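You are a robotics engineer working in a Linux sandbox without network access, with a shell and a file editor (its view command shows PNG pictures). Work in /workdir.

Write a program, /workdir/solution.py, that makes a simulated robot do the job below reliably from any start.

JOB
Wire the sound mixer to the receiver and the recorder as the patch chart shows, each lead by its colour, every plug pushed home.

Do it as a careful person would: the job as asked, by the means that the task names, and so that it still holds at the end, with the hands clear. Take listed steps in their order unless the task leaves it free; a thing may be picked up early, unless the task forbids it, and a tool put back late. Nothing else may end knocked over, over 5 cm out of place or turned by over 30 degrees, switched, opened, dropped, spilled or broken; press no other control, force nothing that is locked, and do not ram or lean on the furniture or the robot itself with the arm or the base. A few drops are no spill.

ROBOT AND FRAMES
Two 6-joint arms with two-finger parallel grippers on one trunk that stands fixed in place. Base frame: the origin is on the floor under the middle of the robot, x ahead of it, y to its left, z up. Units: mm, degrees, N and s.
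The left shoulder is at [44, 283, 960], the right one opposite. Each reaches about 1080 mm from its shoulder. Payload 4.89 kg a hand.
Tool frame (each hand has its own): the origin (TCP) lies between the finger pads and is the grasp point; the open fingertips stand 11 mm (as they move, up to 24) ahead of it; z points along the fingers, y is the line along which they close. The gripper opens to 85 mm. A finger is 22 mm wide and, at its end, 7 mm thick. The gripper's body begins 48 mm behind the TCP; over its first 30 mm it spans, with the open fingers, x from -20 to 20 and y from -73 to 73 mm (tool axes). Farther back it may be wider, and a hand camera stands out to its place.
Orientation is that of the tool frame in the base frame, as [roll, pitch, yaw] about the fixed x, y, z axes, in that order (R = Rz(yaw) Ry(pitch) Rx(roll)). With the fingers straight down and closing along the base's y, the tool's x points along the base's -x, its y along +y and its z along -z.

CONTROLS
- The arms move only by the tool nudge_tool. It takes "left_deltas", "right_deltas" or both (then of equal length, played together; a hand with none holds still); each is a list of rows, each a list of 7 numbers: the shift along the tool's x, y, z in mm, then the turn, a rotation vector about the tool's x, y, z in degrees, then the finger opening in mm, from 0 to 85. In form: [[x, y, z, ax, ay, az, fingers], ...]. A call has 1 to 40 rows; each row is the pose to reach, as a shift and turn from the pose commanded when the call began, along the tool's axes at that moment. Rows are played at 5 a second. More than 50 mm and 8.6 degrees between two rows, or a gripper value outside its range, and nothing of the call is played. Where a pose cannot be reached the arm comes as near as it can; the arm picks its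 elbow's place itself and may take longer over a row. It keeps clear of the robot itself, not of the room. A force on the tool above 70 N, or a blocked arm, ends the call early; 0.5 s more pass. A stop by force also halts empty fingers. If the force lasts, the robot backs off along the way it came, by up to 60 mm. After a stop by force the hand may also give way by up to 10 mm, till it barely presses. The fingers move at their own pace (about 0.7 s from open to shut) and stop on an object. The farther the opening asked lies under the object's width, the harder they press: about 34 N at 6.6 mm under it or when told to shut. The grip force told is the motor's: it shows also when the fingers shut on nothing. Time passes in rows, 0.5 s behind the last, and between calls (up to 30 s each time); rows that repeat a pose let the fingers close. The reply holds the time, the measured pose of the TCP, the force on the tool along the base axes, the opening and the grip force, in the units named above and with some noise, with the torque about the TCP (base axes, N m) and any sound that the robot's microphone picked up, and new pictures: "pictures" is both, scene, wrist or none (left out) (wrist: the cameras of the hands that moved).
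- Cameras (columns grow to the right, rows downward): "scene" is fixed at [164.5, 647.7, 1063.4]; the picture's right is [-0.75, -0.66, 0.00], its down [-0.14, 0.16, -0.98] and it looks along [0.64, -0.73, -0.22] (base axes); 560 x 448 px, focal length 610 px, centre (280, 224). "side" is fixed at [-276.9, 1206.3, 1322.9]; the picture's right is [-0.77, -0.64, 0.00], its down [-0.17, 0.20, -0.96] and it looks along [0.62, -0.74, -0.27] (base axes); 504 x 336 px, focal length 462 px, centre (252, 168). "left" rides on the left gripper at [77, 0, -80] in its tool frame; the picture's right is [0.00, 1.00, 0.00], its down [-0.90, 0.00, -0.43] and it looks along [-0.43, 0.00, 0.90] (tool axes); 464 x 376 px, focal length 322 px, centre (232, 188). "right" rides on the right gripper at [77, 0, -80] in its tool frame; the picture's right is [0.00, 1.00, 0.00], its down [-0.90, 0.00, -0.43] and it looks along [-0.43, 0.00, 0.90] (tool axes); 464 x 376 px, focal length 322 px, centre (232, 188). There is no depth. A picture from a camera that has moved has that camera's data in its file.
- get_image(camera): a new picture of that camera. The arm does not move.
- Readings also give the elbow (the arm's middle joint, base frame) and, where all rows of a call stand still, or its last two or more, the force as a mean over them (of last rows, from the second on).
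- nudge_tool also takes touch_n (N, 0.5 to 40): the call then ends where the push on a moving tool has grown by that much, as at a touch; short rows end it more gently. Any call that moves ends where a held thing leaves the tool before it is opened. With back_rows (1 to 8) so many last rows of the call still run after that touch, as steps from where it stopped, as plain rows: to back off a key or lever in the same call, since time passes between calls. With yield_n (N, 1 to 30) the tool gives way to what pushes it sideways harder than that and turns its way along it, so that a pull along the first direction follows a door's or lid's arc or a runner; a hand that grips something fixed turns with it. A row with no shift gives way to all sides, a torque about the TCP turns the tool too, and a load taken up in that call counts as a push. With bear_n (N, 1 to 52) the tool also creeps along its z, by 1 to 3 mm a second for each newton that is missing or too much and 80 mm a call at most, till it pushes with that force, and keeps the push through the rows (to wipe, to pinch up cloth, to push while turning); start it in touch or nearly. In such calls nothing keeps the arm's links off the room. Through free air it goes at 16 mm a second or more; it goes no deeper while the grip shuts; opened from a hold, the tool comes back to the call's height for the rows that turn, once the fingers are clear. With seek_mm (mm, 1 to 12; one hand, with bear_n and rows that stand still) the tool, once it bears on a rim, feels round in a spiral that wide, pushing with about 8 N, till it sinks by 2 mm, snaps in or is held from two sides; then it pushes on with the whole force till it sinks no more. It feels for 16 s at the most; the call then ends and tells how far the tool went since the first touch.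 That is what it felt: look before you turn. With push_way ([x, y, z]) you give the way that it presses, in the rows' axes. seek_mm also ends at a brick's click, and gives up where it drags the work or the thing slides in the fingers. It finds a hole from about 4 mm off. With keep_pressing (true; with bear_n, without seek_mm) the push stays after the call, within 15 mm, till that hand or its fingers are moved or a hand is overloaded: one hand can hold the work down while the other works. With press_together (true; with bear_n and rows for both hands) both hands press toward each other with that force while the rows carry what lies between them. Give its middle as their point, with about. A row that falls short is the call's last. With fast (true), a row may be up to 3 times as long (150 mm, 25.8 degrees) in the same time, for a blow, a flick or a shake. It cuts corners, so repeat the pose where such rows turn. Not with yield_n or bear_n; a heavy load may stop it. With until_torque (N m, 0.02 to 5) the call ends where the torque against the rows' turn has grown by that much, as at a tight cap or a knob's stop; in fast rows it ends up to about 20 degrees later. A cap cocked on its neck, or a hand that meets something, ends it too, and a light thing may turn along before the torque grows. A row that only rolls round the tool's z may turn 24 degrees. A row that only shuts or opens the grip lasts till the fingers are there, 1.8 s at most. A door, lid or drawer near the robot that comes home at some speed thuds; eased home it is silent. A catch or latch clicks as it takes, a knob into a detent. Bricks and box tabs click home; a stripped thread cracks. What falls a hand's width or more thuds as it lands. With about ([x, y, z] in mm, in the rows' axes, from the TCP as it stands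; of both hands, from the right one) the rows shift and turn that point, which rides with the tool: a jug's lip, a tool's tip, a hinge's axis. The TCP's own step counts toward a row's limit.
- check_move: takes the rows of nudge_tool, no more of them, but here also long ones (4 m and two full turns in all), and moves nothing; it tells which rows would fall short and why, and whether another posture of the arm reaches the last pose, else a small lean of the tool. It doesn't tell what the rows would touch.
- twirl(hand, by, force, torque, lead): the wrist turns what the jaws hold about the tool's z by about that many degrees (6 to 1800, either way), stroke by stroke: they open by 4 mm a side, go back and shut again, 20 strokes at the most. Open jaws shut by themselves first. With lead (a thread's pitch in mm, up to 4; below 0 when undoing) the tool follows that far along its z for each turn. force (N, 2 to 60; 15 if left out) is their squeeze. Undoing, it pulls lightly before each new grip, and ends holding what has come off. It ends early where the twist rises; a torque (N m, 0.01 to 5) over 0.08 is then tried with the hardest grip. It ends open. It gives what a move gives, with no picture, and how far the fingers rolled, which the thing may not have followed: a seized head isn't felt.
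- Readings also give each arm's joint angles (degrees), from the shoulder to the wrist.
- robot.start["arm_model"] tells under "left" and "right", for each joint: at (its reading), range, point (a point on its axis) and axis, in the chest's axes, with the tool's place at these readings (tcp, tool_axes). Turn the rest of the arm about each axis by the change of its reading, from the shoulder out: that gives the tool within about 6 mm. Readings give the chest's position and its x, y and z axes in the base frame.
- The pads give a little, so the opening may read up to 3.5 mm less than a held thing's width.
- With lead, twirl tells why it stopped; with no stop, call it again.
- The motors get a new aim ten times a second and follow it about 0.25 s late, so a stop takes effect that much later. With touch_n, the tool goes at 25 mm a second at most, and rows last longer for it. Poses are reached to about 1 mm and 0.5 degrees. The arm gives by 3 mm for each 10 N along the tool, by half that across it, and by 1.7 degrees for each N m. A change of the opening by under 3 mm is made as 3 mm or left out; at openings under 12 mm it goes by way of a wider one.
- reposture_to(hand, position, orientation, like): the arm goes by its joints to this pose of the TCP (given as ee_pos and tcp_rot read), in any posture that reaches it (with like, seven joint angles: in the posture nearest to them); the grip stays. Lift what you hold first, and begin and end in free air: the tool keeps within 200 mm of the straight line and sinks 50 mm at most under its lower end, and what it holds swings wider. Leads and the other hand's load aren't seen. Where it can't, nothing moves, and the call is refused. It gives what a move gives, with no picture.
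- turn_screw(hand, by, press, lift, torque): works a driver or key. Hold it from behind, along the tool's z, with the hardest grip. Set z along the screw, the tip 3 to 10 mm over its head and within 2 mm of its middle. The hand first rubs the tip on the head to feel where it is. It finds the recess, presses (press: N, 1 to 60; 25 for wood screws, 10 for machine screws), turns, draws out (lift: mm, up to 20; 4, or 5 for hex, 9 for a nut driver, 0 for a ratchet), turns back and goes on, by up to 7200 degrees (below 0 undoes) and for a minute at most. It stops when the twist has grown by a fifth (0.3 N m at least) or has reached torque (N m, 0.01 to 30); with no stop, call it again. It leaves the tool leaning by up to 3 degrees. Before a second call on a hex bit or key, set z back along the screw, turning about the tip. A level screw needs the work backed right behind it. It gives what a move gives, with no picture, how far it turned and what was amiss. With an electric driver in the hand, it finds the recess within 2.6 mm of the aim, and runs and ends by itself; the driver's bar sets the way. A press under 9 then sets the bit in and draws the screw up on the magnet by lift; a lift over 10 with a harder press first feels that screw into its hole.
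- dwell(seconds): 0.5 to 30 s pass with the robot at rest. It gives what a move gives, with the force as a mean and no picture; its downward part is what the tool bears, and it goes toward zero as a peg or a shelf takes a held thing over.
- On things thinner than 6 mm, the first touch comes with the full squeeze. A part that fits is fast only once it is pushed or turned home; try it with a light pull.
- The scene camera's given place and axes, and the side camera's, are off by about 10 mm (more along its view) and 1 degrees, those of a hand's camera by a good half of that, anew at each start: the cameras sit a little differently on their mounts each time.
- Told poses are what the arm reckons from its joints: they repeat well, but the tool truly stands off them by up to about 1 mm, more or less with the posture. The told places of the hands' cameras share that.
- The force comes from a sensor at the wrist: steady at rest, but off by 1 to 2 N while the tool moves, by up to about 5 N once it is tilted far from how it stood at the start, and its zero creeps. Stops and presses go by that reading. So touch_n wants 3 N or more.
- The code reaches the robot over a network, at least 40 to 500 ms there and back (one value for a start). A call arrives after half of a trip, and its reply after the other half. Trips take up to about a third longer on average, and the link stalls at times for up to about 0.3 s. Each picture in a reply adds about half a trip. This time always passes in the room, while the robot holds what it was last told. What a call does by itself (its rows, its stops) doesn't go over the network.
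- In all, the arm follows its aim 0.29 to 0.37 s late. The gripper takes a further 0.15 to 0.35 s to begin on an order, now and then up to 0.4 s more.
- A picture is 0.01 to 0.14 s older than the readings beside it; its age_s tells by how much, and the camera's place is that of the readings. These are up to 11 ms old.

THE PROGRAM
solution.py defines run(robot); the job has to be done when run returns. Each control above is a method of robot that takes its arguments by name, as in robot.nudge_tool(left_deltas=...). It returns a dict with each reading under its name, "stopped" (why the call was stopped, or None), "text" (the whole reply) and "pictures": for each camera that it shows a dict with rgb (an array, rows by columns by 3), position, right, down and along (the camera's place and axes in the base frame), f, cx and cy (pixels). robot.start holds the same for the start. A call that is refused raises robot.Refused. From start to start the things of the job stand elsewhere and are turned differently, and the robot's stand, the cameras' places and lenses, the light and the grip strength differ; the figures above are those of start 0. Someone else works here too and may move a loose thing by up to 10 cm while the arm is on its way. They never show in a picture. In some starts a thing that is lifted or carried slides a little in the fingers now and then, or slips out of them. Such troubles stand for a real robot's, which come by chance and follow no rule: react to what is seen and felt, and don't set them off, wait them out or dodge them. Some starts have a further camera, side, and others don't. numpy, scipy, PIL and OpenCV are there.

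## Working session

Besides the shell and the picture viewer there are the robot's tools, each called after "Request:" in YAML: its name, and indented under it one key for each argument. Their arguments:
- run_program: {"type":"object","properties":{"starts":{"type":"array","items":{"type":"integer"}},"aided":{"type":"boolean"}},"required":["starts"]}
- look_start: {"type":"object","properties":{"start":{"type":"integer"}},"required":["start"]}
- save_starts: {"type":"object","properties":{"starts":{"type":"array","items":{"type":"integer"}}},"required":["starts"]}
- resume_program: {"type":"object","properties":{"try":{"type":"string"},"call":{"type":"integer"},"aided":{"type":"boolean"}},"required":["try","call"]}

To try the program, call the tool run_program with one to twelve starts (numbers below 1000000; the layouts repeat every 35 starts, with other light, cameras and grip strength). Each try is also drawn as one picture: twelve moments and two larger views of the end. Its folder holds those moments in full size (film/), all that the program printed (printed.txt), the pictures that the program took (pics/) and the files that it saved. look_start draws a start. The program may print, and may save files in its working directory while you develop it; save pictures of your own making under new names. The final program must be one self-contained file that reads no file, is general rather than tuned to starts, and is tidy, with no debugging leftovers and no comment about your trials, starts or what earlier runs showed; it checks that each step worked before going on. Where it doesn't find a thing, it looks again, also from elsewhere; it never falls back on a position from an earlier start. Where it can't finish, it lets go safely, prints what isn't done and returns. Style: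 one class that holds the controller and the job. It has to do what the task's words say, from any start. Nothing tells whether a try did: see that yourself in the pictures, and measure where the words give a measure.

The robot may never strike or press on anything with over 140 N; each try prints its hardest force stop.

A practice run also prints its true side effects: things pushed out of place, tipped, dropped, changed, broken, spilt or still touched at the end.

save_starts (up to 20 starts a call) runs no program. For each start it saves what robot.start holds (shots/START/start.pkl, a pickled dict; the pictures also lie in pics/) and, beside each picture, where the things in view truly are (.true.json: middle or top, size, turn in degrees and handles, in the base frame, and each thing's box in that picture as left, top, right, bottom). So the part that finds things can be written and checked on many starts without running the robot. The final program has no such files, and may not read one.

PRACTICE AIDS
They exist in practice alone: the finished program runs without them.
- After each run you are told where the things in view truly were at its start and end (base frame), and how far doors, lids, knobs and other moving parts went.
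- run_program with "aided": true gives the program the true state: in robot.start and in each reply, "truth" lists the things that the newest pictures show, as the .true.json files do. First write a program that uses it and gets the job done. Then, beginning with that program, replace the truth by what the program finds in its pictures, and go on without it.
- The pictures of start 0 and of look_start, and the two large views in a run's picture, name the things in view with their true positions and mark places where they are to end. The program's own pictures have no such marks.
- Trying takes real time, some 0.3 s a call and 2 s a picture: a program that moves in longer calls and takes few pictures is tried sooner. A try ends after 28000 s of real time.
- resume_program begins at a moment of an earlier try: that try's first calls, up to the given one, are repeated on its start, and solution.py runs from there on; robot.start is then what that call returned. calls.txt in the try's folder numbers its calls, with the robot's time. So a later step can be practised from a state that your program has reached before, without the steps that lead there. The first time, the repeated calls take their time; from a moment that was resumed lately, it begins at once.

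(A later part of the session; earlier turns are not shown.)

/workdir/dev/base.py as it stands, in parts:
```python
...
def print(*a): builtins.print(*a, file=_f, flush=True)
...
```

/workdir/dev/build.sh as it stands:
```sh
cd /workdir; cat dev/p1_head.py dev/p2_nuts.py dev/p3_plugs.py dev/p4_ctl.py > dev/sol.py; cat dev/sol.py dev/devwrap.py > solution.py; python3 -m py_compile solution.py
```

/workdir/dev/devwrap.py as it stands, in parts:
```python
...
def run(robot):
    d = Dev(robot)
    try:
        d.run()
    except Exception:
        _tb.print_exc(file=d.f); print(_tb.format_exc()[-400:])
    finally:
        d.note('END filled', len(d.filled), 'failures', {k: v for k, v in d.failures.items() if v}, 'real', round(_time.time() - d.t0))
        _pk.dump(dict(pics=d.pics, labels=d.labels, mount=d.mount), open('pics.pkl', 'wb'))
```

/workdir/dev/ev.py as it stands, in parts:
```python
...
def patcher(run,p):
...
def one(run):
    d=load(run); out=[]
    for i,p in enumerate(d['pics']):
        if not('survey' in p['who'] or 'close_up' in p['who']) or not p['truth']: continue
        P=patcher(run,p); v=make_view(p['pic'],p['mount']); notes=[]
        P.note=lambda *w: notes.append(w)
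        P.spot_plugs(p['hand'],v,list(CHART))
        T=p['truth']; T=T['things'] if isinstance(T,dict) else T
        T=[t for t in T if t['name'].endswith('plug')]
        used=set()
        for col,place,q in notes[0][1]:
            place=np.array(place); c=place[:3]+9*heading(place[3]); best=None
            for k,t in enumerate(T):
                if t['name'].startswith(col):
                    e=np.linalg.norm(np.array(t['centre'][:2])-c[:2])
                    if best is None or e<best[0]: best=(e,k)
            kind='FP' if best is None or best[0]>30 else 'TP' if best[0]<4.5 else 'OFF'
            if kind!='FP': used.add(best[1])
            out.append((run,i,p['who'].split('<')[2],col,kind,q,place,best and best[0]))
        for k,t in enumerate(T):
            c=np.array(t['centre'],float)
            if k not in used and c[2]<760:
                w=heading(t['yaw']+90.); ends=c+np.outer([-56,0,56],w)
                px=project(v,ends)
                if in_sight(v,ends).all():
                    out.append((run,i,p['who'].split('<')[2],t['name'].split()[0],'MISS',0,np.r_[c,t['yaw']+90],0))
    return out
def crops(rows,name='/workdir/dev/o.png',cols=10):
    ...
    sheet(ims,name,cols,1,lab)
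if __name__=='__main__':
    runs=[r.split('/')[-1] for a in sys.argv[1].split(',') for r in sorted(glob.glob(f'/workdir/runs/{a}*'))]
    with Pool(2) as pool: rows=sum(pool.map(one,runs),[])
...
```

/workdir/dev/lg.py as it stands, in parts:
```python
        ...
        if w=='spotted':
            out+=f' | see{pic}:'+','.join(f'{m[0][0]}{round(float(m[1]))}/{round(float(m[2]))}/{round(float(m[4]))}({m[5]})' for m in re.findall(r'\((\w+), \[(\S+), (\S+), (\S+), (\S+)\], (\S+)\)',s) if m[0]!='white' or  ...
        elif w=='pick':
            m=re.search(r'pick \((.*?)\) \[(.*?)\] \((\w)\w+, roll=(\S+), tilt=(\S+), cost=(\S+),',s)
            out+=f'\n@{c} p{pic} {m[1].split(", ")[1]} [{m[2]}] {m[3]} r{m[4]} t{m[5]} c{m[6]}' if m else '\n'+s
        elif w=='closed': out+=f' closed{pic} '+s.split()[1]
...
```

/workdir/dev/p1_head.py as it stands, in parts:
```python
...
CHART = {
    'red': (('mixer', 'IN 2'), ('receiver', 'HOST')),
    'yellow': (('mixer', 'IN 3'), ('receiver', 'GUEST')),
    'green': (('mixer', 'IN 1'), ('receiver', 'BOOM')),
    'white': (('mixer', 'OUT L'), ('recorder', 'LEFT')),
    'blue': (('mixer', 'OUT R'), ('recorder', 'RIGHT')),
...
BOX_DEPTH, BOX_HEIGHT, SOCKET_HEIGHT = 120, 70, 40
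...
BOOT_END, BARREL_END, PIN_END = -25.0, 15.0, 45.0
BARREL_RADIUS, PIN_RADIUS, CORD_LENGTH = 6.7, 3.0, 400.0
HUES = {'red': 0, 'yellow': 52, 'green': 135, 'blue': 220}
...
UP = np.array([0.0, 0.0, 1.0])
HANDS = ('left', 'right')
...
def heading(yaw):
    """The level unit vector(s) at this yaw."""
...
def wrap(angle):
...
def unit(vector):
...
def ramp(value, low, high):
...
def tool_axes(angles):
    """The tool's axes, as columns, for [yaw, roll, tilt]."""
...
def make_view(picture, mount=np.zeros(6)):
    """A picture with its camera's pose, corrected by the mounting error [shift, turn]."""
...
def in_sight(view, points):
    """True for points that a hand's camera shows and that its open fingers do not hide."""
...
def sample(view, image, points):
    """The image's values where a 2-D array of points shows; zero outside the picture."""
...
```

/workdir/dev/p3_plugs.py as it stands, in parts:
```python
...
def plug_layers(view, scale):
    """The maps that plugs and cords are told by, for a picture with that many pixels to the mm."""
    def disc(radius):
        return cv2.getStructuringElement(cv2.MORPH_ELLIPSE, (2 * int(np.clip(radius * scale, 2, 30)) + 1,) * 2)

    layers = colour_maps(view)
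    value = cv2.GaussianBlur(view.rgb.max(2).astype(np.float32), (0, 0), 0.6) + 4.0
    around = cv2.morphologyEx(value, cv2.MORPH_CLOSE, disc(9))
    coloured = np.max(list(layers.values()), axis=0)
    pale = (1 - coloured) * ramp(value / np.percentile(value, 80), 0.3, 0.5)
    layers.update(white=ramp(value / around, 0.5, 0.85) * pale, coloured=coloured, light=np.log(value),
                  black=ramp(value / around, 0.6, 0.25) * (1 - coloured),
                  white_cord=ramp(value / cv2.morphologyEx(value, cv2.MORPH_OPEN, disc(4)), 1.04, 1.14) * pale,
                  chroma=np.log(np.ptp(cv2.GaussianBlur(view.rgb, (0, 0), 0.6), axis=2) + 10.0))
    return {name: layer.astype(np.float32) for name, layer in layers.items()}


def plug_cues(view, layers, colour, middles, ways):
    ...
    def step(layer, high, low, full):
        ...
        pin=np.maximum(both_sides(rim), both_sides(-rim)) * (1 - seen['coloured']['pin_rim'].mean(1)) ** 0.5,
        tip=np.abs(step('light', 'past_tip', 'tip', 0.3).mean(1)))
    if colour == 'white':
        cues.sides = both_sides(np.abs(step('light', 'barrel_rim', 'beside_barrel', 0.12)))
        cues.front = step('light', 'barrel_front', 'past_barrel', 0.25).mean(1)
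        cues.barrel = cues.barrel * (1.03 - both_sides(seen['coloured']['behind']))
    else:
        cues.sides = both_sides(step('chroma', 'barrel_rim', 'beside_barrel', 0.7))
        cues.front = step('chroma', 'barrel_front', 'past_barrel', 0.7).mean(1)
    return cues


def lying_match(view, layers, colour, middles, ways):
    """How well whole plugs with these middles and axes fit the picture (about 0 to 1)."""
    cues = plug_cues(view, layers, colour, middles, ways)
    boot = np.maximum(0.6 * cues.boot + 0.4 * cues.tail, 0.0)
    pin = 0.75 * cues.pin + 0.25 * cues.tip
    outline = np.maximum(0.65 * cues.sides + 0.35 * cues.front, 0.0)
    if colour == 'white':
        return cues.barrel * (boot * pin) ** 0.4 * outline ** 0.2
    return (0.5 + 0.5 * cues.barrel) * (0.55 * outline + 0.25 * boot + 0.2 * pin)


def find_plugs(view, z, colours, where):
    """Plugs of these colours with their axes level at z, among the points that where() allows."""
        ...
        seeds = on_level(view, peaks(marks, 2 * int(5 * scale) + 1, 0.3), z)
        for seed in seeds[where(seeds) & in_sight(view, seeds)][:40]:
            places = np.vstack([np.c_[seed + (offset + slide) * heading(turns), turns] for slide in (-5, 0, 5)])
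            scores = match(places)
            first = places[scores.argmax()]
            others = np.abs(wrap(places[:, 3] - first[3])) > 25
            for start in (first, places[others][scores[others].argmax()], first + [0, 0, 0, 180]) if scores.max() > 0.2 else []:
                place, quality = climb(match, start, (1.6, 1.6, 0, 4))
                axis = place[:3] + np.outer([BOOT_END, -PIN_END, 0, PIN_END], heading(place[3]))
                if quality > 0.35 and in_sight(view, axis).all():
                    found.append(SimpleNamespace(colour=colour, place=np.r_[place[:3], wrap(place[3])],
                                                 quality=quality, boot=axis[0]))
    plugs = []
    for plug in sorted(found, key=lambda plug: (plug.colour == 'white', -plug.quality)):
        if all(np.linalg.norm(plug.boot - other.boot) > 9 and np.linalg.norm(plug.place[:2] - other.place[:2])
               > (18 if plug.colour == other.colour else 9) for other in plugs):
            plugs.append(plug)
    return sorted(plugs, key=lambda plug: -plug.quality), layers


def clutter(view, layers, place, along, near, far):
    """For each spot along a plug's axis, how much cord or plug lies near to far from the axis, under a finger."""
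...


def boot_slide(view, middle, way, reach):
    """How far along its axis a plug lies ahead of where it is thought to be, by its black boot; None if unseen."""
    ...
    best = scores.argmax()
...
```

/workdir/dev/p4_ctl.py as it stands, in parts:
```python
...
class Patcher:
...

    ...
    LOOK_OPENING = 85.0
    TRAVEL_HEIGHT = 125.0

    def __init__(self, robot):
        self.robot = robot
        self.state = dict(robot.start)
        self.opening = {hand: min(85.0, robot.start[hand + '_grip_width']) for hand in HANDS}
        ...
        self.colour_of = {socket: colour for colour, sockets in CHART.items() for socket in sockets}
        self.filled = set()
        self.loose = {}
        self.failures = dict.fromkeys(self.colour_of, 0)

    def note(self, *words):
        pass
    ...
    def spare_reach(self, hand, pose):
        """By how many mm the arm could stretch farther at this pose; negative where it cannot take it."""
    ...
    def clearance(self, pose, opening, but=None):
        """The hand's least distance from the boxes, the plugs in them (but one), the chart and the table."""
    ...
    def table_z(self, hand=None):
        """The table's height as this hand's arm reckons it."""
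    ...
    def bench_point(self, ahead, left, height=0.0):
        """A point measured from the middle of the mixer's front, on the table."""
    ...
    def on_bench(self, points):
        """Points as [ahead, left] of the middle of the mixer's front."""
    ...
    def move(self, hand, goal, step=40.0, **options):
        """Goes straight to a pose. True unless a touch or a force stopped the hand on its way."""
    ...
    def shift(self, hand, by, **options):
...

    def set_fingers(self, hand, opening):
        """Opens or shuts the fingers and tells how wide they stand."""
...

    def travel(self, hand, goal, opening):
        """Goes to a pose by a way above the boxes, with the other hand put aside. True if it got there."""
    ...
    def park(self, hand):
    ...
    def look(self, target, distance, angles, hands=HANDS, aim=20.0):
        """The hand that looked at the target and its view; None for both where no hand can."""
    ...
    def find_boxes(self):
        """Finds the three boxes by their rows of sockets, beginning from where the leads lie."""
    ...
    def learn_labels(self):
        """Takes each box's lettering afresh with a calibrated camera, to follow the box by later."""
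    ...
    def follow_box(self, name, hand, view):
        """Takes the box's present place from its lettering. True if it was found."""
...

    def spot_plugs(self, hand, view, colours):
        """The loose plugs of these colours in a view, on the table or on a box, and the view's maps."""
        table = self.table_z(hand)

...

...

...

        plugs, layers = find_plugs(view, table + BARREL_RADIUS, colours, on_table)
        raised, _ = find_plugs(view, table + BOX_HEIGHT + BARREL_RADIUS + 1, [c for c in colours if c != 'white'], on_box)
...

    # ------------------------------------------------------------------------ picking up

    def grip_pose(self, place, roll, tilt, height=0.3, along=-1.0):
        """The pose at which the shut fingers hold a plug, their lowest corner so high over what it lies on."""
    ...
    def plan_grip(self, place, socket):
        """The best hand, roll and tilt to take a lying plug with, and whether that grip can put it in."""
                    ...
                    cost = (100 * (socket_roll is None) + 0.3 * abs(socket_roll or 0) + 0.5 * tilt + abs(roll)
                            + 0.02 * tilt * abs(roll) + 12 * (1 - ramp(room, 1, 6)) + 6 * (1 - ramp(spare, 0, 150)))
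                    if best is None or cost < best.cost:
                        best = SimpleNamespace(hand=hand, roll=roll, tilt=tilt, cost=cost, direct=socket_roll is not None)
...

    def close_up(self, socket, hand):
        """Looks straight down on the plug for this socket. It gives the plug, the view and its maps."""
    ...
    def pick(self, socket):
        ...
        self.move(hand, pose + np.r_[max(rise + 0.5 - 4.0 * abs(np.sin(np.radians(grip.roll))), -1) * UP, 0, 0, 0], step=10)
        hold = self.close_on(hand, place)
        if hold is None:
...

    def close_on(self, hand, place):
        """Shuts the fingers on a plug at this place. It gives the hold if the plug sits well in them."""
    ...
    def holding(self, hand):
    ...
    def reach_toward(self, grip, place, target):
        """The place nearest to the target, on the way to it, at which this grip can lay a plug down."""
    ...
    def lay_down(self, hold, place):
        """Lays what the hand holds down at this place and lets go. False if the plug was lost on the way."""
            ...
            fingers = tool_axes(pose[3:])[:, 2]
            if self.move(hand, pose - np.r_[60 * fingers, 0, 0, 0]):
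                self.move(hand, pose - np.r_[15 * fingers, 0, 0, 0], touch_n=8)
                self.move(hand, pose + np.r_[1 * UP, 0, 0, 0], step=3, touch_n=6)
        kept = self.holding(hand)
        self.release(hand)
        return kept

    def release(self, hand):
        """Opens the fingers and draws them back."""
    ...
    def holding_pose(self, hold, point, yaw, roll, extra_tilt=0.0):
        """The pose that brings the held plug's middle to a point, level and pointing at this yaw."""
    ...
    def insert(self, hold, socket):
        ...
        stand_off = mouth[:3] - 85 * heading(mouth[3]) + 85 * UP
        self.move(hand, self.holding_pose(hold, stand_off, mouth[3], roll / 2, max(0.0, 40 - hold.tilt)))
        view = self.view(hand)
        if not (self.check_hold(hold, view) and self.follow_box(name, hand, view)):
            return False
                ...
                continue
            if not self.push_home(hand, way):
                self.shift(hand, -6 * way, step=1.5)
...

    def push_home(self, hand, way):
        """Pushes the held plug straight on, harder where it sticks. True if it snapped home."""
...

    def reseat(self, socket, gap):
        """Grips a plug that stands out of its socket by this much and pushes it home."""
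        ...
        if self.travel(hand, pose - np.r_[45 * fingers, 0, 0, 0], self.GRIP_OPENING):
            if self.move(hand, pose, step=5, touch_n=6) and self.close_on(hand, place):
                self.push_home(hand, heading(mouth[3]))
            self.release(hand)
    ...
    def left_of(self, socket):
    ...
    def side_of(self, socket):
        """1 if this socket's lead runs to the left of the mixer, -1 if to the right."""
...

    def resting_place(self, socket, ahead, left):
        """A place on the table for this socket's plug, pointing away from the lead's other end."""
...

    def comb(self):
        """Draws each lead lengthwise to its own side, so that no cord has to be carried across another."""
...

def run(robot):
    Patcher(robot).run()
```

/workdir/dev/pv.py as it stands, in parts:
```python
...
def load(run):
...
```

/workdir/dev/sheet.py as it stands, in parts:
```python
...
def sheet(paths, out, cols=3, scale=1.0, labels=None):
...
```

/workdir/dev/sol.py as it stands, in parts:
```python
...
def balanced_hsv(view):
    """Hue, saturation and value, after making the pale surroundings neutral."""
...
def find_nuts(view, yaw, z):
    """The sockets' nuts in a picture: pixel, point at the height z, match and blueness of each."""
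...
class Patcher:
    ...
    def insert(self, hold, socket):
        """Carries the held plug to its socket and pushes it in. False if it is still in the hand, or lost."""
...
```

```bash
cd /workdir; python3 - <<'E'
s=open('dev/p3_plugs.py').read()
s=s.replace("return cues.barrel * (boot * pin) ** 0.4 * outline ** 0.2","return cues.barrel * boot ** 0.5 * (0.7 * outline + 0.3 * pin)")
s=s.replace("""                axis = place[:3] + np.outer([BOOT_END, -PIN_END, 0, PIN_END], heading(place[3]))
                if quality > 0.35 and in_sight(view, axis).all():
                    found.append(SimpleNamespace(colour=colour, place=np.r_[place[:3], wrap(place[3])],
                                                 quality=quality, boot=axis[0]))""",
"""                axis = place[:3] + np.outer([BOOT_END, -35, 0, PIN_END], heading(place[3]))
                if quality > 0.35:
                    found.append(SimpleNamespace(colour=colour, place=np.r_[place[:3], wrap(place[3])], quality=quality,
                                                 boot=axis[0], whole=in_sight(view, axis).all()))""")
s=s.replace("return sorted(plugs, key=lambda plug: -plug.quality), layers","return sorted((plug for plug in plugs if plug.whole), key=lambda plug: -plug.quality), layers")
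open('dev/p3_plugs.py','w').write(s)
s=open('dev/ev.py').read()
s=s.replace("if not('survey' in p['who'] or 'close_up' in p['who']) or not p['truth']: continue","if not p['who'].startswith(('view<look<survey','view<look<close_up')) or not p['truth']: continue")
open('dev/ev.py','w').write(s)
E
bash dev/build.sh; python3 dev/ev.py 009; python3 - <<'E'
import sys,pickle; sys.path.insert(0,'/workdir/dev')
from ev import *
rows=pickle.load(open('/workdir/dev/ev.pkl','rb'))
W=[r for r in rows if r[3]=='white']
fp=sorted([r for r in W if r[4]=='FP'],key=lambda r:-r[5])[:5]
off=[r for r in W if r[4] in('OFF',) and r[5]>0.4][:3]+[r for r in W if r[4]=='MISS'][:3]
C=[r for r in rows if r[3]!='white']
c=[r for r in C if r[4]=='OFF' and r[5]>0.62][::2][:11]
crops(fp+off+c,cols=11); print([(r[0][4:],r[1],round(r[7],1)) for r in c])
E
```

```text
colour survey
   TP 217 [  2   2   0   2   3   7   9  79 113]
   OFF 20 [3 1 1 1 1 2 5 5 1]
   FP 5 [2 2 0 1 0 0 0 0 0]
   MISS 12 [12  0  0  0  0  0  0  0  0]
colour close_up
   TP 218 [  0   1   2   1   2   3   8  39 162]
   OFF 23 [1 1 0 6 4 4 1 5 1]
   FP 10 [5 0 2 1 2 0 0 0 0]
   MISS 9 [9 0 0 0 0 0 0 0 0]
white survey
   TP 48 [ 0  0  0  3  3  5 10 19  8]
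   OFF 6 [1 0 2 1 0 2 0 0 0]
   FP 0 [0 0 0 0 0 0 0 0 0]
   MISS 2 [2 0 0 0 0 0 0 0 0]
white close_up
   TP 47 [ 0  0  0  0  0  3  8 23 13]
   OFF 3 [0 0 0 3 0 0 0 0 0]
   FP 7 [4 3 0 0 0 0 0 0 0]
   MISS 2 [2 0 0 0 0 0 0 0 0]
[('start14', 22, np.float64(5.1)), ('start14', 38, np.float64(5.5)), ('start14', 84, np.float64(5.2)), ('start16', 24, np.float64(5.3)), ('start16', 113, np.float64(4.5)), ('start4', 38, np.float64(5.4)), ('start6', 35, np.float64(17.7)), ('start8', 72, np.float64(12.7)), ('start8', 74, np.float64(13.8)), ('start8', 114, np.float64(15.9))]
```

View /workdir/dev/o.png

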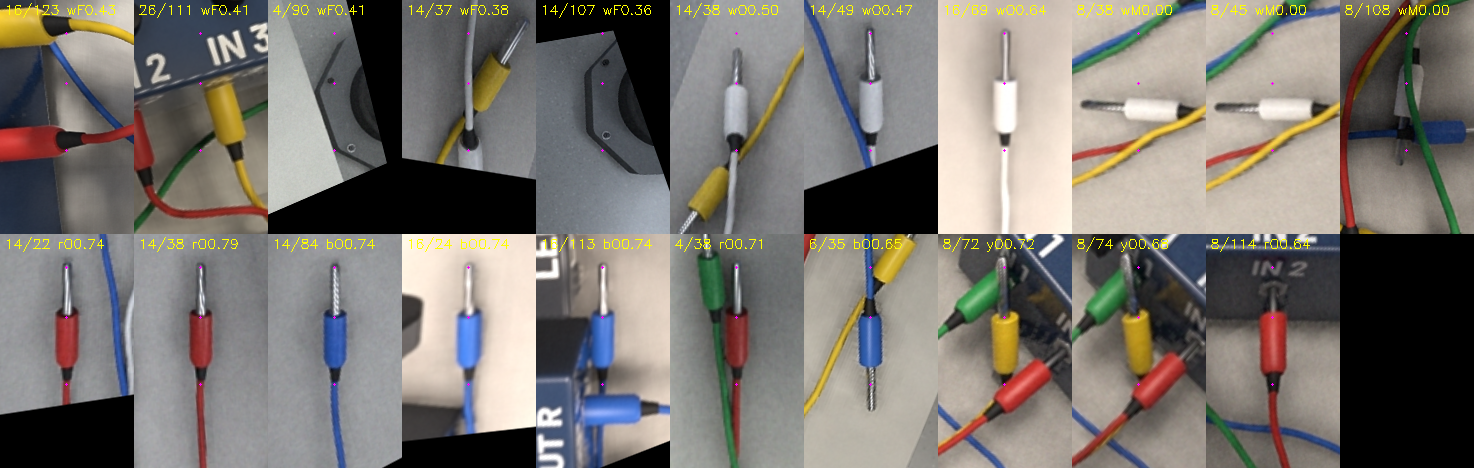

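```bash
cd /workdir; cp -r dev /tmp/dev_009; python3 - <<'E'
s=open('dev/p3_plugs.py').read()
s=s.replace("""        cues.front = step('chroma', 'barrel_front', 'past_barrel', 0.7).mean(1)
""","""        cues.front = step('chroma', 'barrel_front', 'past_barrel', 0.7).mean(1)
        cues.reversed = np.maximum(seen[colour]['pin_rim'].mean(1) - seen[colour]['past_boot'].mean(1), 0.0)
""")
s=s.replace("return (0.5 + 0.5 * cues.barrel) * (0.55 * outline + 0.25 * boot + 0.2 * pin)","return (0.5 + 0.5 * cues.barrel) * (0.55 * outline + 0.25 * boot + 0.2 * pin) - 0.2 * cues.reversed")
old=s[s.index('def clutter'):s.index('def boot_slide')]
new='''def surroundings(view, layers, plug, plugs):
    """What else lies on and beside a plug: a grid of [along, across] in mm, with cords as 1 and plugs as 10."""
    along, across = np.mgrid[-70:70.1, -25:25.1]
    place = plug.place
    points = place[:3] + along[..., None] * heading(place[3]) + across[..., None] * heading(place[3] + 90.0)
    cords = {colour: sample(view, layers[colour], points) for colour in HUES}
    cords['white'] = sample(view, layers['white_cord'], points)
    own = np.abs(across) < np.where(np.abs(along + 2) < 20, BARREL_RADIUS + 2, PIN_RADIUS + 2)
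    cords[plug.colour] *= ~own
    cords['white'] *= ~own | (np.abs(along) < 12)
    things = np.max(list(cords.values()), axis=0)
    for other in plugs:
        if other is not plug:
            local = (points - other.place[:3]) @ heading(other.place[3] + np.array([0.0, 90.0])).T
            radius = np.where(local[..., 0] < BARREL_END, BARREL_RADIUS, PIN_RADIUS)
            things[(local[..., 0] > BOOT_END + 5) & (local[..., 0] < PIN_END) & (np.abs(local[..., 1]) < radius)] = 10.0
    return SimpleNamespace(along=along, across=np.abs(across), things=things)


def clutter(around, entry, width):
    """How much lies in a strip of this half-width about the plug's axis, a finger wide at this spot along it."""
    return around.things[(np.abs(around.along - entry) < 13) & (around.across < width)].sum()


'''
s=s.replace(old,new); open('dev/p3_plugs.py','w').write(s)

s=open('dev/p4_ctl.py').read()
def between(a,b,new):
    global s
    i=s.index(a); j=s.index(b,i); s=s[:i]+new+s[j:]

s=s.replace("""    TRAVEL_HEIGHT = 125.0
""","""    TRAVEL_HEIGHT = 125.0
    HANGING_HEIGHT = 520.0
    # Where along a lying plug the fingers may come down, and how wide they then stand.
    ENTRIES = ((0, 22), (0, 18), (-12, 18), (12, 18), (-24, 18), (-40, 12), (-54, 12), (30, 12))
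""")
s=s.replace("""        self.filled = set()
        self.loose = {}
""","""        self.filled = set()
        self.snapped = set()
        self.loose = {}
        self.lanes = {}
""")
s=s.replace('''    def set_fingers(self''','''    def carry(self, hand, goal):
        """Takes a held plug to a pose. False if it was lost, or its cord is caught on something."""
        for _ in range(3):
            if self.move(hand, goal, touch_n=4.5):
                return True
            if not self.holding(hand):
                break
        return False

    def set_fingers(self''')

between('    def spot_plugs','        table = self.table_z(hand)','''    def spot_plugs(self, hand, view):
        """The loose plugs in a view, on the table or on a box, and the view's maps."""
''')
between("        plugs, layers = find_plugs(view, table + BARREL_RADIUS",'    # ------------------------------------------------------------------------ picking up','''        colours = [colour for colour, ends in CHART.items() if not self.filled >= set(ends)]
        plugs, layers = find_plugs(view, table + BARREL_RADIUS, colours, on_table)
        raised, _ = find_plugs(view, table + BOX_HEIGHT + BARREL_RADIUS + 1, [c for c in colours if c in HUES], on_box)
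        plugs += [plug for plug in raised if plug.quality > 0.55]
        self.note('spotted', [(plug.colour, plug.place.round(1).tolist(), round(plug.quality, 2)) for plug in plugs])
        return [plug for plug in plugs if plug.quality > 0.45], layers

    def survey(self, wanted):
        """Looks over the table, from ever more places, until the plugs for these sockets have been seen."""
        lefts = [self.on_bench(self.loose.pop(socket))[1] for socket in wanted if socket in self.loose]
        seen, found = [], {}
        for ahead, offsets, distance, yaw, tilt in (
                (-105, (*lefts, 0, 290, -290, 520, -520), 330, 0, 0), (40, (250, 0, -250), 330, 0, 0),
                (-80, (150, -150, 430, -430), 260, 35, 0), (-150, (300, 0, -300), 330, 0, 30)):
            for left in sorted(offsets, key=lambda left: abs(left - np.mean(lefts or 0))):
                angles = (self.bench_yaw + yaw * np.sign(left), 0, tilt - 10)
                hand, view = self.look(self.bench_point(ahead, left), distance, angles, aim=17)
                if view is not None:
                    seen = sorted(seen + self.spot_plugs(hand, view)[0], key=lambda plug: -plug.quality)
                    found = self.assign(seen)
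                if all(socket in found and found[socket].quality > 0.6 for socket in wanted):
                    break
            if all(socket in found for socket in wanted):
                break
        self.loose.update({socket: plug.place for socket, plug in found.items()})

    def assign(self, plugs):
        """{socket: plug} for plugs in order of quality: a lead's plug that lies or points outward is its outer one."""
        found = {}
        for colour, (inner, outer) in CHART.items():
            def outward(plug):
                return self.side_of(inner) * self.on_bench(plug.place[:3] + 150 * heading(plug.place[3]))[1]

            free = [socket for socket in (inner, outer) if socket not in self.filled]
            ends = []
            for plug in plugs:
                if plug.colour == colour and all(np.linalg.norm(plug.place[:2] - end.place[:2]) > 45 for end in ends):
                    ends.append(plug)
            if len(ends) >= len(free):
                found.update(zip(free, sorted(ends[:len(free)], key=outward)))
            elif ends:
                found[outer if outward(ends[0]) > 150 else inner] = ends[0]
        return found

''')

between('    def close_up','    def close_on','''    def close_up(self, end, socket):
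        """Looks straight down on one end of a lead: its place, what lies round it, and the grip that takes it to a socket.

        None if that plug cannot be found or gripped.
        """
        for _ in range(4):
            if end not in self.loose:
                self.survey([end])
            if end not in self.loose:
                break
            place = self.loose[end]
            grip = self.plan_grip(place, socket)
            hand, view = self.look(place[:3], 175, (place[3], 0, -12), [grip.hand] if grip else HANDS, aim=14)
            if view is None:
                break
            plugs, layers = self.spot_plugs(hand, view)
            plug = next((plug for plug in plugs if plug.colour == self.colour_of[end]
                         and np.linalg.norm(plug.place[:2] - place[:2]) < 120), None)
            if plug is None:
                self.survey([end])
                if end not in self.loose:
                    break
                continue
            self.loose[end] = plug.place
            grip = self.plan_grip(plug.place, socket)
            if np.abs(wrap(plug.place - place)).max() < 30 and (grip is None or grip.hand == hand):
                around = surroundings(view, layers, plug, plugs)
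                self.note('pick', end, plug.place, grip, [round(clutter(around, 0, w)) for w in (6, 10, 19)])
                return grip and SimpleNamespace(place=plug.place, grip=grip, around=around,
                                                covered=clutter(around, 0, 6) > 40)
        return None

    def pick(self, sight):
        """Takes the plug of a close look off the table. It gives the hold, or None."""
        if sight is None:
            return None
        grip, way = sight.grip, heading(sight.place[3])
        hand = grip.hand
        pose, _ = self.grip_pose(sight.place, grip.roll, grip.tilt)
        entries = [(entry, opening) for entry, opening in self.ENTRIES
                   if self.clearance(pose + np.r_[entry * way, 0, 0, 0], opening) > 0.5]
        entries.sort(key=lambda choice: clutter(sight.around, choice[0], choice[1] / 2 + 8)
                     + 10 * (choice[1] < self.GRIP_OPENING) + 20 * (choice[0] != 0) + 0.3 * abs(choice[0]))
        for entry, opening in entries[:3]:
            rise = self.land(hand, pose + np.r_[entry * way, 0, 0, 0], opening)
            self.note('landed', entry, opening, rise)
            if rise < 5.5:
                break
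        else:
            self.release(hand)
            return None
        if opening < 18 and self.clearance(self.pose(hand), 32) > 1 and grip.roll == 0:
            self.set_fingers(hand, 32.0)
        if entry:
            self.set_fingers(hand, self.GRIP_OPENING)
        self.move(hand, pose + np.r_[max(rise + 0.5 - 4.0 * abs(np.sin(np.radians(grip.roll))), -1) * UP, 0, 0, 0], step=10)
        hold = self.close_on(hand, sight.place)
        if hold is None:
            self.release(hand)
            return None
        hold.direct = grip.direct
        self.carry(hand, self.pose(hand) + np.r_[-55 * tool_axes(pose[3:])[:, 2] - 16 * way + 10 * UP, 0, 0, 0])
        return hold

    def land(self, hand, pose, opening):
        """Lowers the fingers to a pose until they touch, and tells how far above it they stopped."""
        back = np.r_[-tool_axes(pose[3:])[:, 2], 0, 0, 0]
        if np.abs(wrap(self.pose(hand) - pose)).max() < 60:
            self.shift(hand, 25 * back[:3])
            self.opening[hand] = opening
            self.move(hand, pose + 35 * back)
        elif not self.travel(hand, pose + 75 * back, opening):
            return np.inf
        if self.move(hand, pose + 9 * back, touch_n=5):
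            self.move(hand, pose - 3 * back, step=1.5, touch_n=3.5)
        return self.pose(hand)[2] - pose[2]

''')
s=s.replace("""            if self.move(hand, pose - np.r_[60 * fingers, 0, 0, 0]):
                self.move(hand, pose - np.r_[15 * fingers, 0, 0, 0], touch_n=8)
                self.move(hand, pose + np.r_[1 * UP, 0, 0, 0], step=3, touch_n=6)
        kept = self.holding(hand)
        self.release(hand)
        return kept
""","""            if not self.carry(hand, pose - np.r_[60 * fingers, 0, 0, 0]):
                pose[:2] = self.pose(hand)[:2]
            if self.state[hand + '_grip_width'] > 2 and self.move(hand, pose - np.r_[15 * fingers, 0, 0, 0], touch_n=8):
                self.move(hand, pose + np.r_[1 * UP, 0, 0, 0], step=3, touch_n=6)
        kept = self.holding(hand)
        self.release(hand)
        return kept
""")
s=s.replace("""        self.move(hand, self.holding_pose(hold, stand_off, mouth[3], roll / 2, max(0.0, 40 - hold.tilt)))
        view = self.view(hand)
""","""        if not self.carry(hand, self.holding_pose(hold, stand_off, mouth[3], roll / 2, max(0.0, 40 - hold.tilt))):
            return False
        view = self.view(hand)
""")
s=s.replace("if not self.push_home(hand, way):","if not self.push_home(hand, socket):")
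between('    def push_home','    def reseat','''    def push_home(self, hand, socket):
        """Pushes the held plug straight on into its socket, harder where it sticks. True if it snapped home."""
        way = heading(self.mouth(socket)[3])
        for force in (27, 40):
            start = self.pose(hand)
            self.shift(hand, 50 * way, step=2, touch_n=force)
            self.note('pushed', 'snap' in self.state['text'], (self.pose(hand) - start)[:3] @ way)
            if 'snap' in self.state['text']:
                self.snapped.add(socket)
                return True
        return False

    def inspect(self, name):
        """{socket: how far its plug stands out} for a box's filled sockets: infinite if empty, None if hidden."""
        gaps = dict.fromkeys(socket for socket in self.filled if socket[0] == name)
        for distance, roll, tilt in ((250, 0, 28), (230, 15, 22), (230, -15, 22), (280, 0, 40)):
            unseen = [socket for socket, gap in gaps.items() if gap is None]
            if not unseen:
                break
            middle = np.mean([self.mouth(socket)[:3] for socket in unseen], axis=0)
            hand, view = self.look(middle, distance, (self.boxes[name][2], roll, tilt), aim=18)
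            if view is None or not self.follow_box(name, hand, view):
                continue
            nuts = find_nuts(view, self.boxes[name][2], self.table_z(hand) + SOCKET_HEIGHT)
            for socket in unseen:
                mouth = self.mouth(socket, hand)
                slide = boot_slide(view, mouth[:3] - (BARREL_END + 12) * heading(mouth[3]), heading(mouth[3]), 18)
                if slide is not None:
                    gaps[socket] = 12 - slide
                elif any(nut.quality > 0.76 and np.linalg.norm(nut.point - mouth[:3]) < 4 for nut in nuts):
                    gaps[socket] = np.inf
        self.note('gaps', gaps)
        return gaps

''')
s=s.replace("""            if self.move(hand, pose, step=5, touch_n=6) and self.close_on(hand, place):
                self.push_home(hand, heading(mouth[3]))""","""            if self.move(hand, pose, step=5, touch_n=10) and self.close_on(hand, place):
                self.push_home(hand, socket)""")
between('    def comb(self)','def run(robot)','''    def share_lanes(self):
        """Gives each lead a strip of the table in front of the boxes, in the order in which they lie."""
        def ahead(colour):
            return np.mean([self.on_bench(self.loose[end])[0] for end in CHART[colour] if end in self.loose] or -110)

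        self.lanes = dict(zip(sorted(CHART, key=ahead), np.linspace(-170, -45, len(CHART))))

    def has_room(self, outer):
        """True if a hand reaches far enough to this lead's side to lay the lead out there."""
        pose, _ = self.grip_pose(self.resting_place(outer, self.side_of(outer) * (CORD_LENGTH + 20)), 0, 0)
        return any(self.spare_reach(hand, pose) > 15 for hand in self.hands)

    def draw(self, inner, outer):
        """Pulls a lead by its outer plug along its lane, until the inner plug lies before the mixer's sockets."""
        target = self.resting_place(outer, self.left_of(inner) / 2 + self.side_of(outer) * (CORD_LENGTH + 70))
        for _ in range(3):
            sight = self.close_up(outer, outer)
            if sight is None or sight.covered:
                return
            hold = self.pick(sight)
            if hold:
                self.loose[outer] = spot = self.reach_toward(hold, sight.place, target)
                if self.lay_down(hold, spot):
                    break
        if inner in self.loose and outer in self.loose:
            lead = self.loose[inner][:3] - self.loose[outer][:3]
            self.loose[inner][:3] = self.loose[outer][:3] + (CORD_LENGTH - 2 * BOOT_END) * unit(lead)

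    def lift_out(self, inner, outer):
        """Lifts a lead clear of the others by a free plug and trails it in from its own side. It gives the hold."""
        hold = self.pick(self.close_up(outer, inner, self.side_of(outer))) or self.pick(self.close_up(inner, inner, self.side_of(outer)))
        if hold is None:
            return None
        hand, side = hold.hand, self.side_of(outer)
        lane = np.clip(self.lanes[self.colour_of[inner]], -150, -80)

        def hanging(left, height=self.HANGING_HEIGHT):
            return self.holding_pose(hold, self.bench_point(lane + 50, left, height), self.bench_yaw, 0, 40 - hold.tilt)

        lefts = [left for left in side * np.arange(-100.0, CORD_LENGTH + 140, 20) + self.left_of(inner) / 2
                 if self.spare_reach(hand, hanging(left)) > 20]
        middle = np.mean([self.on_bench(self.loose[end])[1] for end in (inner, outer) if end in self.loose])
        self.note('lift', inner, middle, lefts[-1:])
        if lefts and self.carry(hand, hanging(min(lefts, key=lambda left: abs(left - middle)))):
            if self.move(hand, hanging(lefts[-1]), step=20) and self.move(hand, hanging(self.left_of(inner) + side * 90, 170), step=20):
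                self.loose[outer] = self.resting_place(outer, lefts[-1] - side * 90)
        hold.taken_at = self.resting_place(inner, self.left_of(inner))
        return hold

    def connect(self, socket):
        """Takes the plug for this socket and puts it in, or at least where it can be taken better."""
        inner, outer = CHART[self.colour_of[socket]]
        sight = self.close_up(socket, socket)
        self.tries[socket] += 1
        if socket == inner and not self.filled & {inner, outer} and self.has_room(outer) and (
                sight is None or sight.covered or self.tries[socket] % 3 == 0
                or self.side_of(inner) * (self.left_of(inner) - self.on_bench(sight.place)[1]) > 170):
            hold = self.lift_out(inner, outer)
        elif sight is None or sight.covered and self.tries[socket] < 3:
            self.tries[socket] += 2
            return
        else:
            hold = self.pick(sight)
        if hold and not (hold.direct and self.insert(hold, socket)):
            place = hold.taken_at
            if not hold.direct:
                place = self.reach_toward(hold, place, self.resting_place(socket, self.left_of(socket)))
            self.lay_down(hold, place)
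            self.loose[socket] = place

    def wire(self, sockets):
        """Fills those of these sockets that are empty, in their order, but putting off the troublesome ones."""
        while missing := [socket for socket in sockets if socket not in self.filled and self.tries[socket] < 9]:
            self.connect(min(missing, key=lambda socket: self.tries[socket] // 3))

    def verify(self):
        """Looks at every plug put in and pushes home those that stand out. It gives the sockets found right."""
        right = set()
        for name in self.boxes:
            for socket, gap in self.inspect(name).items():
                if gap is None:
                    gap = 0.0 if socket in self.snapped else 4.0
                if gap < 2.2:
                    right.add(socket)
                    continue
                self.snapped.discard(socket)
                if np.isfinite(gap):
                    self.reseat(socket, gap)
                else:
                    self.filled.remove(socket)
        return right

    def patch(self):
        """Wires the leads in an order in which no cord comes to lie on a plug that still waits."""
        def inner_first(leads):
            return sorted((inner for inner, _ in leads), key=lambda s: (self.side_of(s), -self.side_of(s) * self.left_of(s)))

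        def outer_first(leads):
            return sorted((outer for _, outer in leads), key=lambda s: (-self.side_of(s), abs(self.left_of(s))))

        self.survey(list(self.colour_of))
        self.share_lanes()
        self.wire([socket for socket, place in self.loose.items() if place[2] > self.table_z() + BOX_HEIGHT])
        cramped = [ends for ends in CHART.values() if not self.has_room(ends[1])]
        self.wire(outer_first(cramped))
        self.wire(inner_first(cramped))
        for inner, outer in sorted(CHART.values(), key=lambda ends: (self.side_of(ends[0]), self.side_of(ends[0]) * self.left_of(ends[0]))):
            if not self.filled & {inner, outer}:
                self.draw(inner, outer)
        for _ in range(3):
            self.wire(inner_first(CHART.values()))
            self.wire(outer_first(CHART.values()))
            self.done = self.verify()
            if len(self.done) == len(self.colour_of):
                break

    def run(self):
        try:
            self.find_boxes()
            self.learn_labels()
            self.patch()
        except (LookupError, self.robot.Refused) as trouble:
            print(f'Stopped: {trouble}.')
        for hand in HANDS:
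            self.park(hand)
        for (name, label), colour in self.colour_of.items():
            if (name, label) not in self.done:
                print(f'Not done: the {colour} plug is not known to be home in {label} of the {name}.')


''')
between('    def resting_place','    def share_lanes','''    def resting_place(self, socket, left):
        """A place in its lead's lane for this socket's plug, pointing away from the lead's other end."""
        points_left = self.side_of(socket) * (-1 if socket[0] == 'mixer' else 1)
        point = self.bench_point(self.lanes[self.colour_of[socket]], left, BARREL_RADIUS)
        return np.r_[point, self.bench_yaw + 90.0 * points_left]

''')
s=s.replace("self.failures = dict.fromkeys(self.colour_of, 0)","self.tries = dict.fromkeys(self.colour_of, 0)\n        self.done = set()")
s=s.replace("self.pick(self.close_up(outer, inner, self.side_of(outer))) or self.pick(self.close_up(inner, inner, self.side_of(outer)))","self.pick(self.close_up(outer, inner)) or self.pick(self.close_up(inner, inner))")
s=s.replace("""                            + 0.02 * tilt * abs(roll) + 12 * (1 - ramp(room, 1, 6)) + 6 * (1 - ramp(spare, 0, 150)))""","""                            + 0.02 * tilt * abs(roll) + 12 * (1 - ramp(room, 1, 6)) + 6 * (1 - ramp(spare, 0, 150))
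                            + 8 * (self.arms[hand].base[1] * self.side_of(socket) < 0))""")
open('dev/p4_ctl.py','w').write(s)
s=open('dev/devwrap.py').read()
s=s.replace("'failures', {k: v for k, v in d.failures.items() if v}","'tries', {k: v for k, v in d.tries.items() if v > 1}")
open('dev/devwrap.py','w').write(s)
s=open('dev/ev.py').read()
s=s.replace("P.spot_plugs(p['hand'],v,list(CHART))","P.spot_plugs(p['hand'],v)").replace("if k not in used and c[2]<760:","if k not in used and c[2]<760:")
open('dev/ev.py','w').write(s)
s=open('dev/lg.py').read()
s=s.replace("""c{m[6]}' if m""","""c{m[6]} {s[s.rindex("["):]}' if m""")
s=s.replace("""if m[0]!='white' or float(m[5])>0.5)""","""if float(m[5])>0.42)""")
open('dev/lg.py','w').write(s)
E
bash dev/build.sh
cat > dev/t6.py <<'E'
import sys,pickle,glob; sys.path.insert(0,'/workdir/dev')
from ev import *
from sheet import sheet
def one(run):
    d=load(run); out=[]
    for i,p in enumerate(d['pics'][:-1]):
        if p['who'].startswith('view<look<close_up') and 'close_on' in d['pics'][i+1]['who']:
            P=patcher(run,p); v=make_view(p['pic'],p['mount']); plugs,L=P.spot_plugs(p['hand'],v)
            if not plugs: continue
            plug=min(plugs,key=lambda q:np.linalg.norm(q.place[:2]-d['pics'][i+1]['pose'][:2]))
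            A=surroundings(v,L,plug,plugs); c=[round(clutter(A,0,w)) for w in(6,10,19)]
            s,t=np.mgrid[70:-70.1:-1,-25:25.1]
            im=sample(v,v.rgb,plug.place[:3]+s[...,None]*heading(plug.place[3])+t[...,None]*heading(plug.place[3]+90.))[...,::-1]
            m=np.dstack([(np.clip(A.things[::-1],0,1)*255).astype(np.uint8)]*3); m[A.things[::-1]>5]=(0,0,255)
            out.append((c,np.hstack([im,m]),f"{run.split('start')[1]}/{i} {c[0]} {c[2]}"))
    return out
if __name__=='__main__':
    runs=[r.split('/')[-1] for a in sys.argv[1].split(',') for r in sorted(glob.glob(f'/workdir/runs/{a}*'))]
    with Pool(2) as pool: R=sum(pool.map(one,runs),[])
    R.sort(key=lambda r:-r[0][0]); print([r[0][0] for r in R]); print(sorted([r[0][2] for r in R])[::-1])
    R=R[:20]+sorted(R[20:],key=lambda r:-r[0][2])[:10]
    sheet([r[1] for r in R],'/workdir/dev/o.png',10,1.45,[r[2] for r in R])
E
python3 dev/t6.py 009
```

```text
[97, 61, 56, 42, 39, 34, 32, 32, 27, 26, 26, 25, 24, 24, 22, 22, 20, 19, 19, 18, 18, 16, 15, 15, 15, 14, 14, 13, 12, 12, 12, 12, 12, 12, 10, 10, 10, 9, 9, 7, 7, 7, 6, 6, 6, 5, 5, 5, 5, 4, 4, 4, 4, 4, 4, 4, 4, 3, 3, 3, 3, 3, 3, 3, 3, 3, 2, 2, 2, 2, 2, 2, 2, 2, 1, 1, 1, 1, 1, 1, 1, 0, 0, 0, 0, 0, 0, 0, 0, 0, 0, 0, 0, 0, 0, 0, 0, 0, 0, 0, 0, 0, 0, 0, 0, 0, 0, 0, 0, 0, 0, 0, 0, 0, 0, 0, 0, 0, 0, 0, 0, 0, 0, 0, 0, 0, 0, 0, 0, 0, 0, 0, 0, 0, 0, 0, 0, 0, 0]
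[1790, 662, 433, 353, 314, 237, 234, 234, 204, 204, 161, 140, 138, 138, 137, 132, 131, 129, 127, 127, 126, 120, 119, 113, 113, 112, 109, 105, 105, 95, 93, 88, 82, 80, 68, 66, 63, 63, 58, 57, 51, 33, 32, 31, 31, 27, 26, 25, 25, 25, 24, 23, 22, 21, 19, 18, 16, 16, 15, 15, 15, 15, 14, 14, 14, 14, 13, 13, 11, 10, 9, 9, 8, 8, 8, 7, 7, 6, 6, 5, 5, 5, 5, 5, 5, 4, 4, 4, 4, 4, 4, 3, 3, 3, 3, 2, 2, 1, 1, 1, 1, 1, 1, 0, 0, 0, 0, 0, 0, 0, 0, 0, 0, 0, 0, 0, 0, 0, 0, 0, 0, 0, 0, 0, 0, 0, 0, 0, 0, 0, 0, 0, 0, 0, 0, 0, 0, 0, 0]
```

View /workdir/dev/o.png

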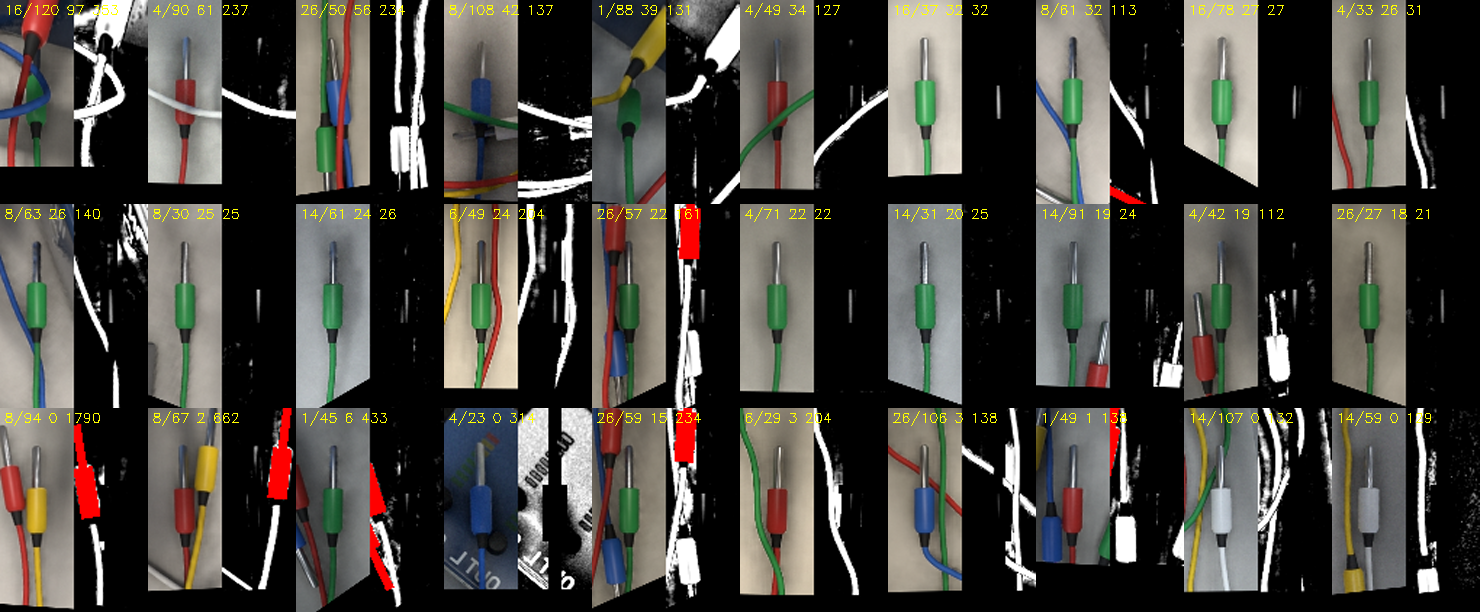

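```bash
cd /workdir; python3 - <<'E'
s=open('dev/p3_plugs.py').read()
s=s.replace("""                  white_cord=ramp(value / cv2.morphologyEx(value, cv2.MORPH_OPEN, disc(4)), 1.04, 1.14) * pale,
""","""                  white_cord=ramp(ridges, 1.04, 1.14) * ramp(balanced_hsv(view)[1], 0.25, 0.12) * pale,
""")
s=s.replace("""    coloured = np.max(list(layers.values()), axis=0)
""","""    ridges = value / cv2.morphologyEx(value, cv2.MORPH_OPEN, disc(4))
    coloured = np.max(list(layers.values()), axis=0)
""")
open('dev/p3_plugs.py','w').write(s)
s=open('dev/p4_ctl.py').read()
def between(a,b,new):
    global s
    i=s.index(a); j=s.index(b,i); s=s[:i]+new+s[j:]
between("                around = surroundings(view, layers, plug, plugs)","        for entry, opening in entries[:3]:",'''                return grip and self.size_up(plug.place, grip, surroundings(view, layers, plug, plugs), end)
        return None

    def size_up(self, place, grip, around, end):
        """A close look's outcome: the best ways in for the fingers, and whether other leads block even those."""
        pose, _ = self.grip_pose(place, grip.roll, grip.tilt)
        costs = {(entry, opening): clutter(around, entry, opening / 2 + 8) + 10 * (opening < self.GRIP_OPENING)
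                 + 20 * (entry != 0) + 15 * (entry > 0) + 0.3 * abs(entry) for entry, opening in self.ENTRIES
                 if self.clearance(pose + np.r_[entry * heading(place[3]), 0, 0, 0], opening) > 0.5}
        covered = clutter(around, 0, BARREL_RADIUS) > 25
        self.note('pick', end, place, grip, [round(clutter(around, 0, BARREL_RADIUS)), round(min(costs.values()))])
        return SimpleNamespace(place=place, grip=grip, entries=sorted(costs, key=costs.get)[:3],
                               blocked=min(costs.values()) > (90 if covered else 250))

    def pick(self, sight):
        """Takes the plug of a close look off the table. It gives the hold, or None."""
        if sight is None:
            return None
        grip, way = sight.grip, heading(sight.place[3])
        hand = grip.hand
        pose, _ = self.grip_pose(sight.place, grip.roll, grip.tilt)
''')
s=s.replace("for entry, opening in entries[:3]:","for entry, opening in sight.entries:").replace("sight.covered","sight.blocked")
open('dev/p4_ctl.py','w').write(s)
E
bash dev/build.sh; python3 -m pyflakes dev/sol.py 2>&1 | head
```

```text
python3.13: No module named pyflakes
```

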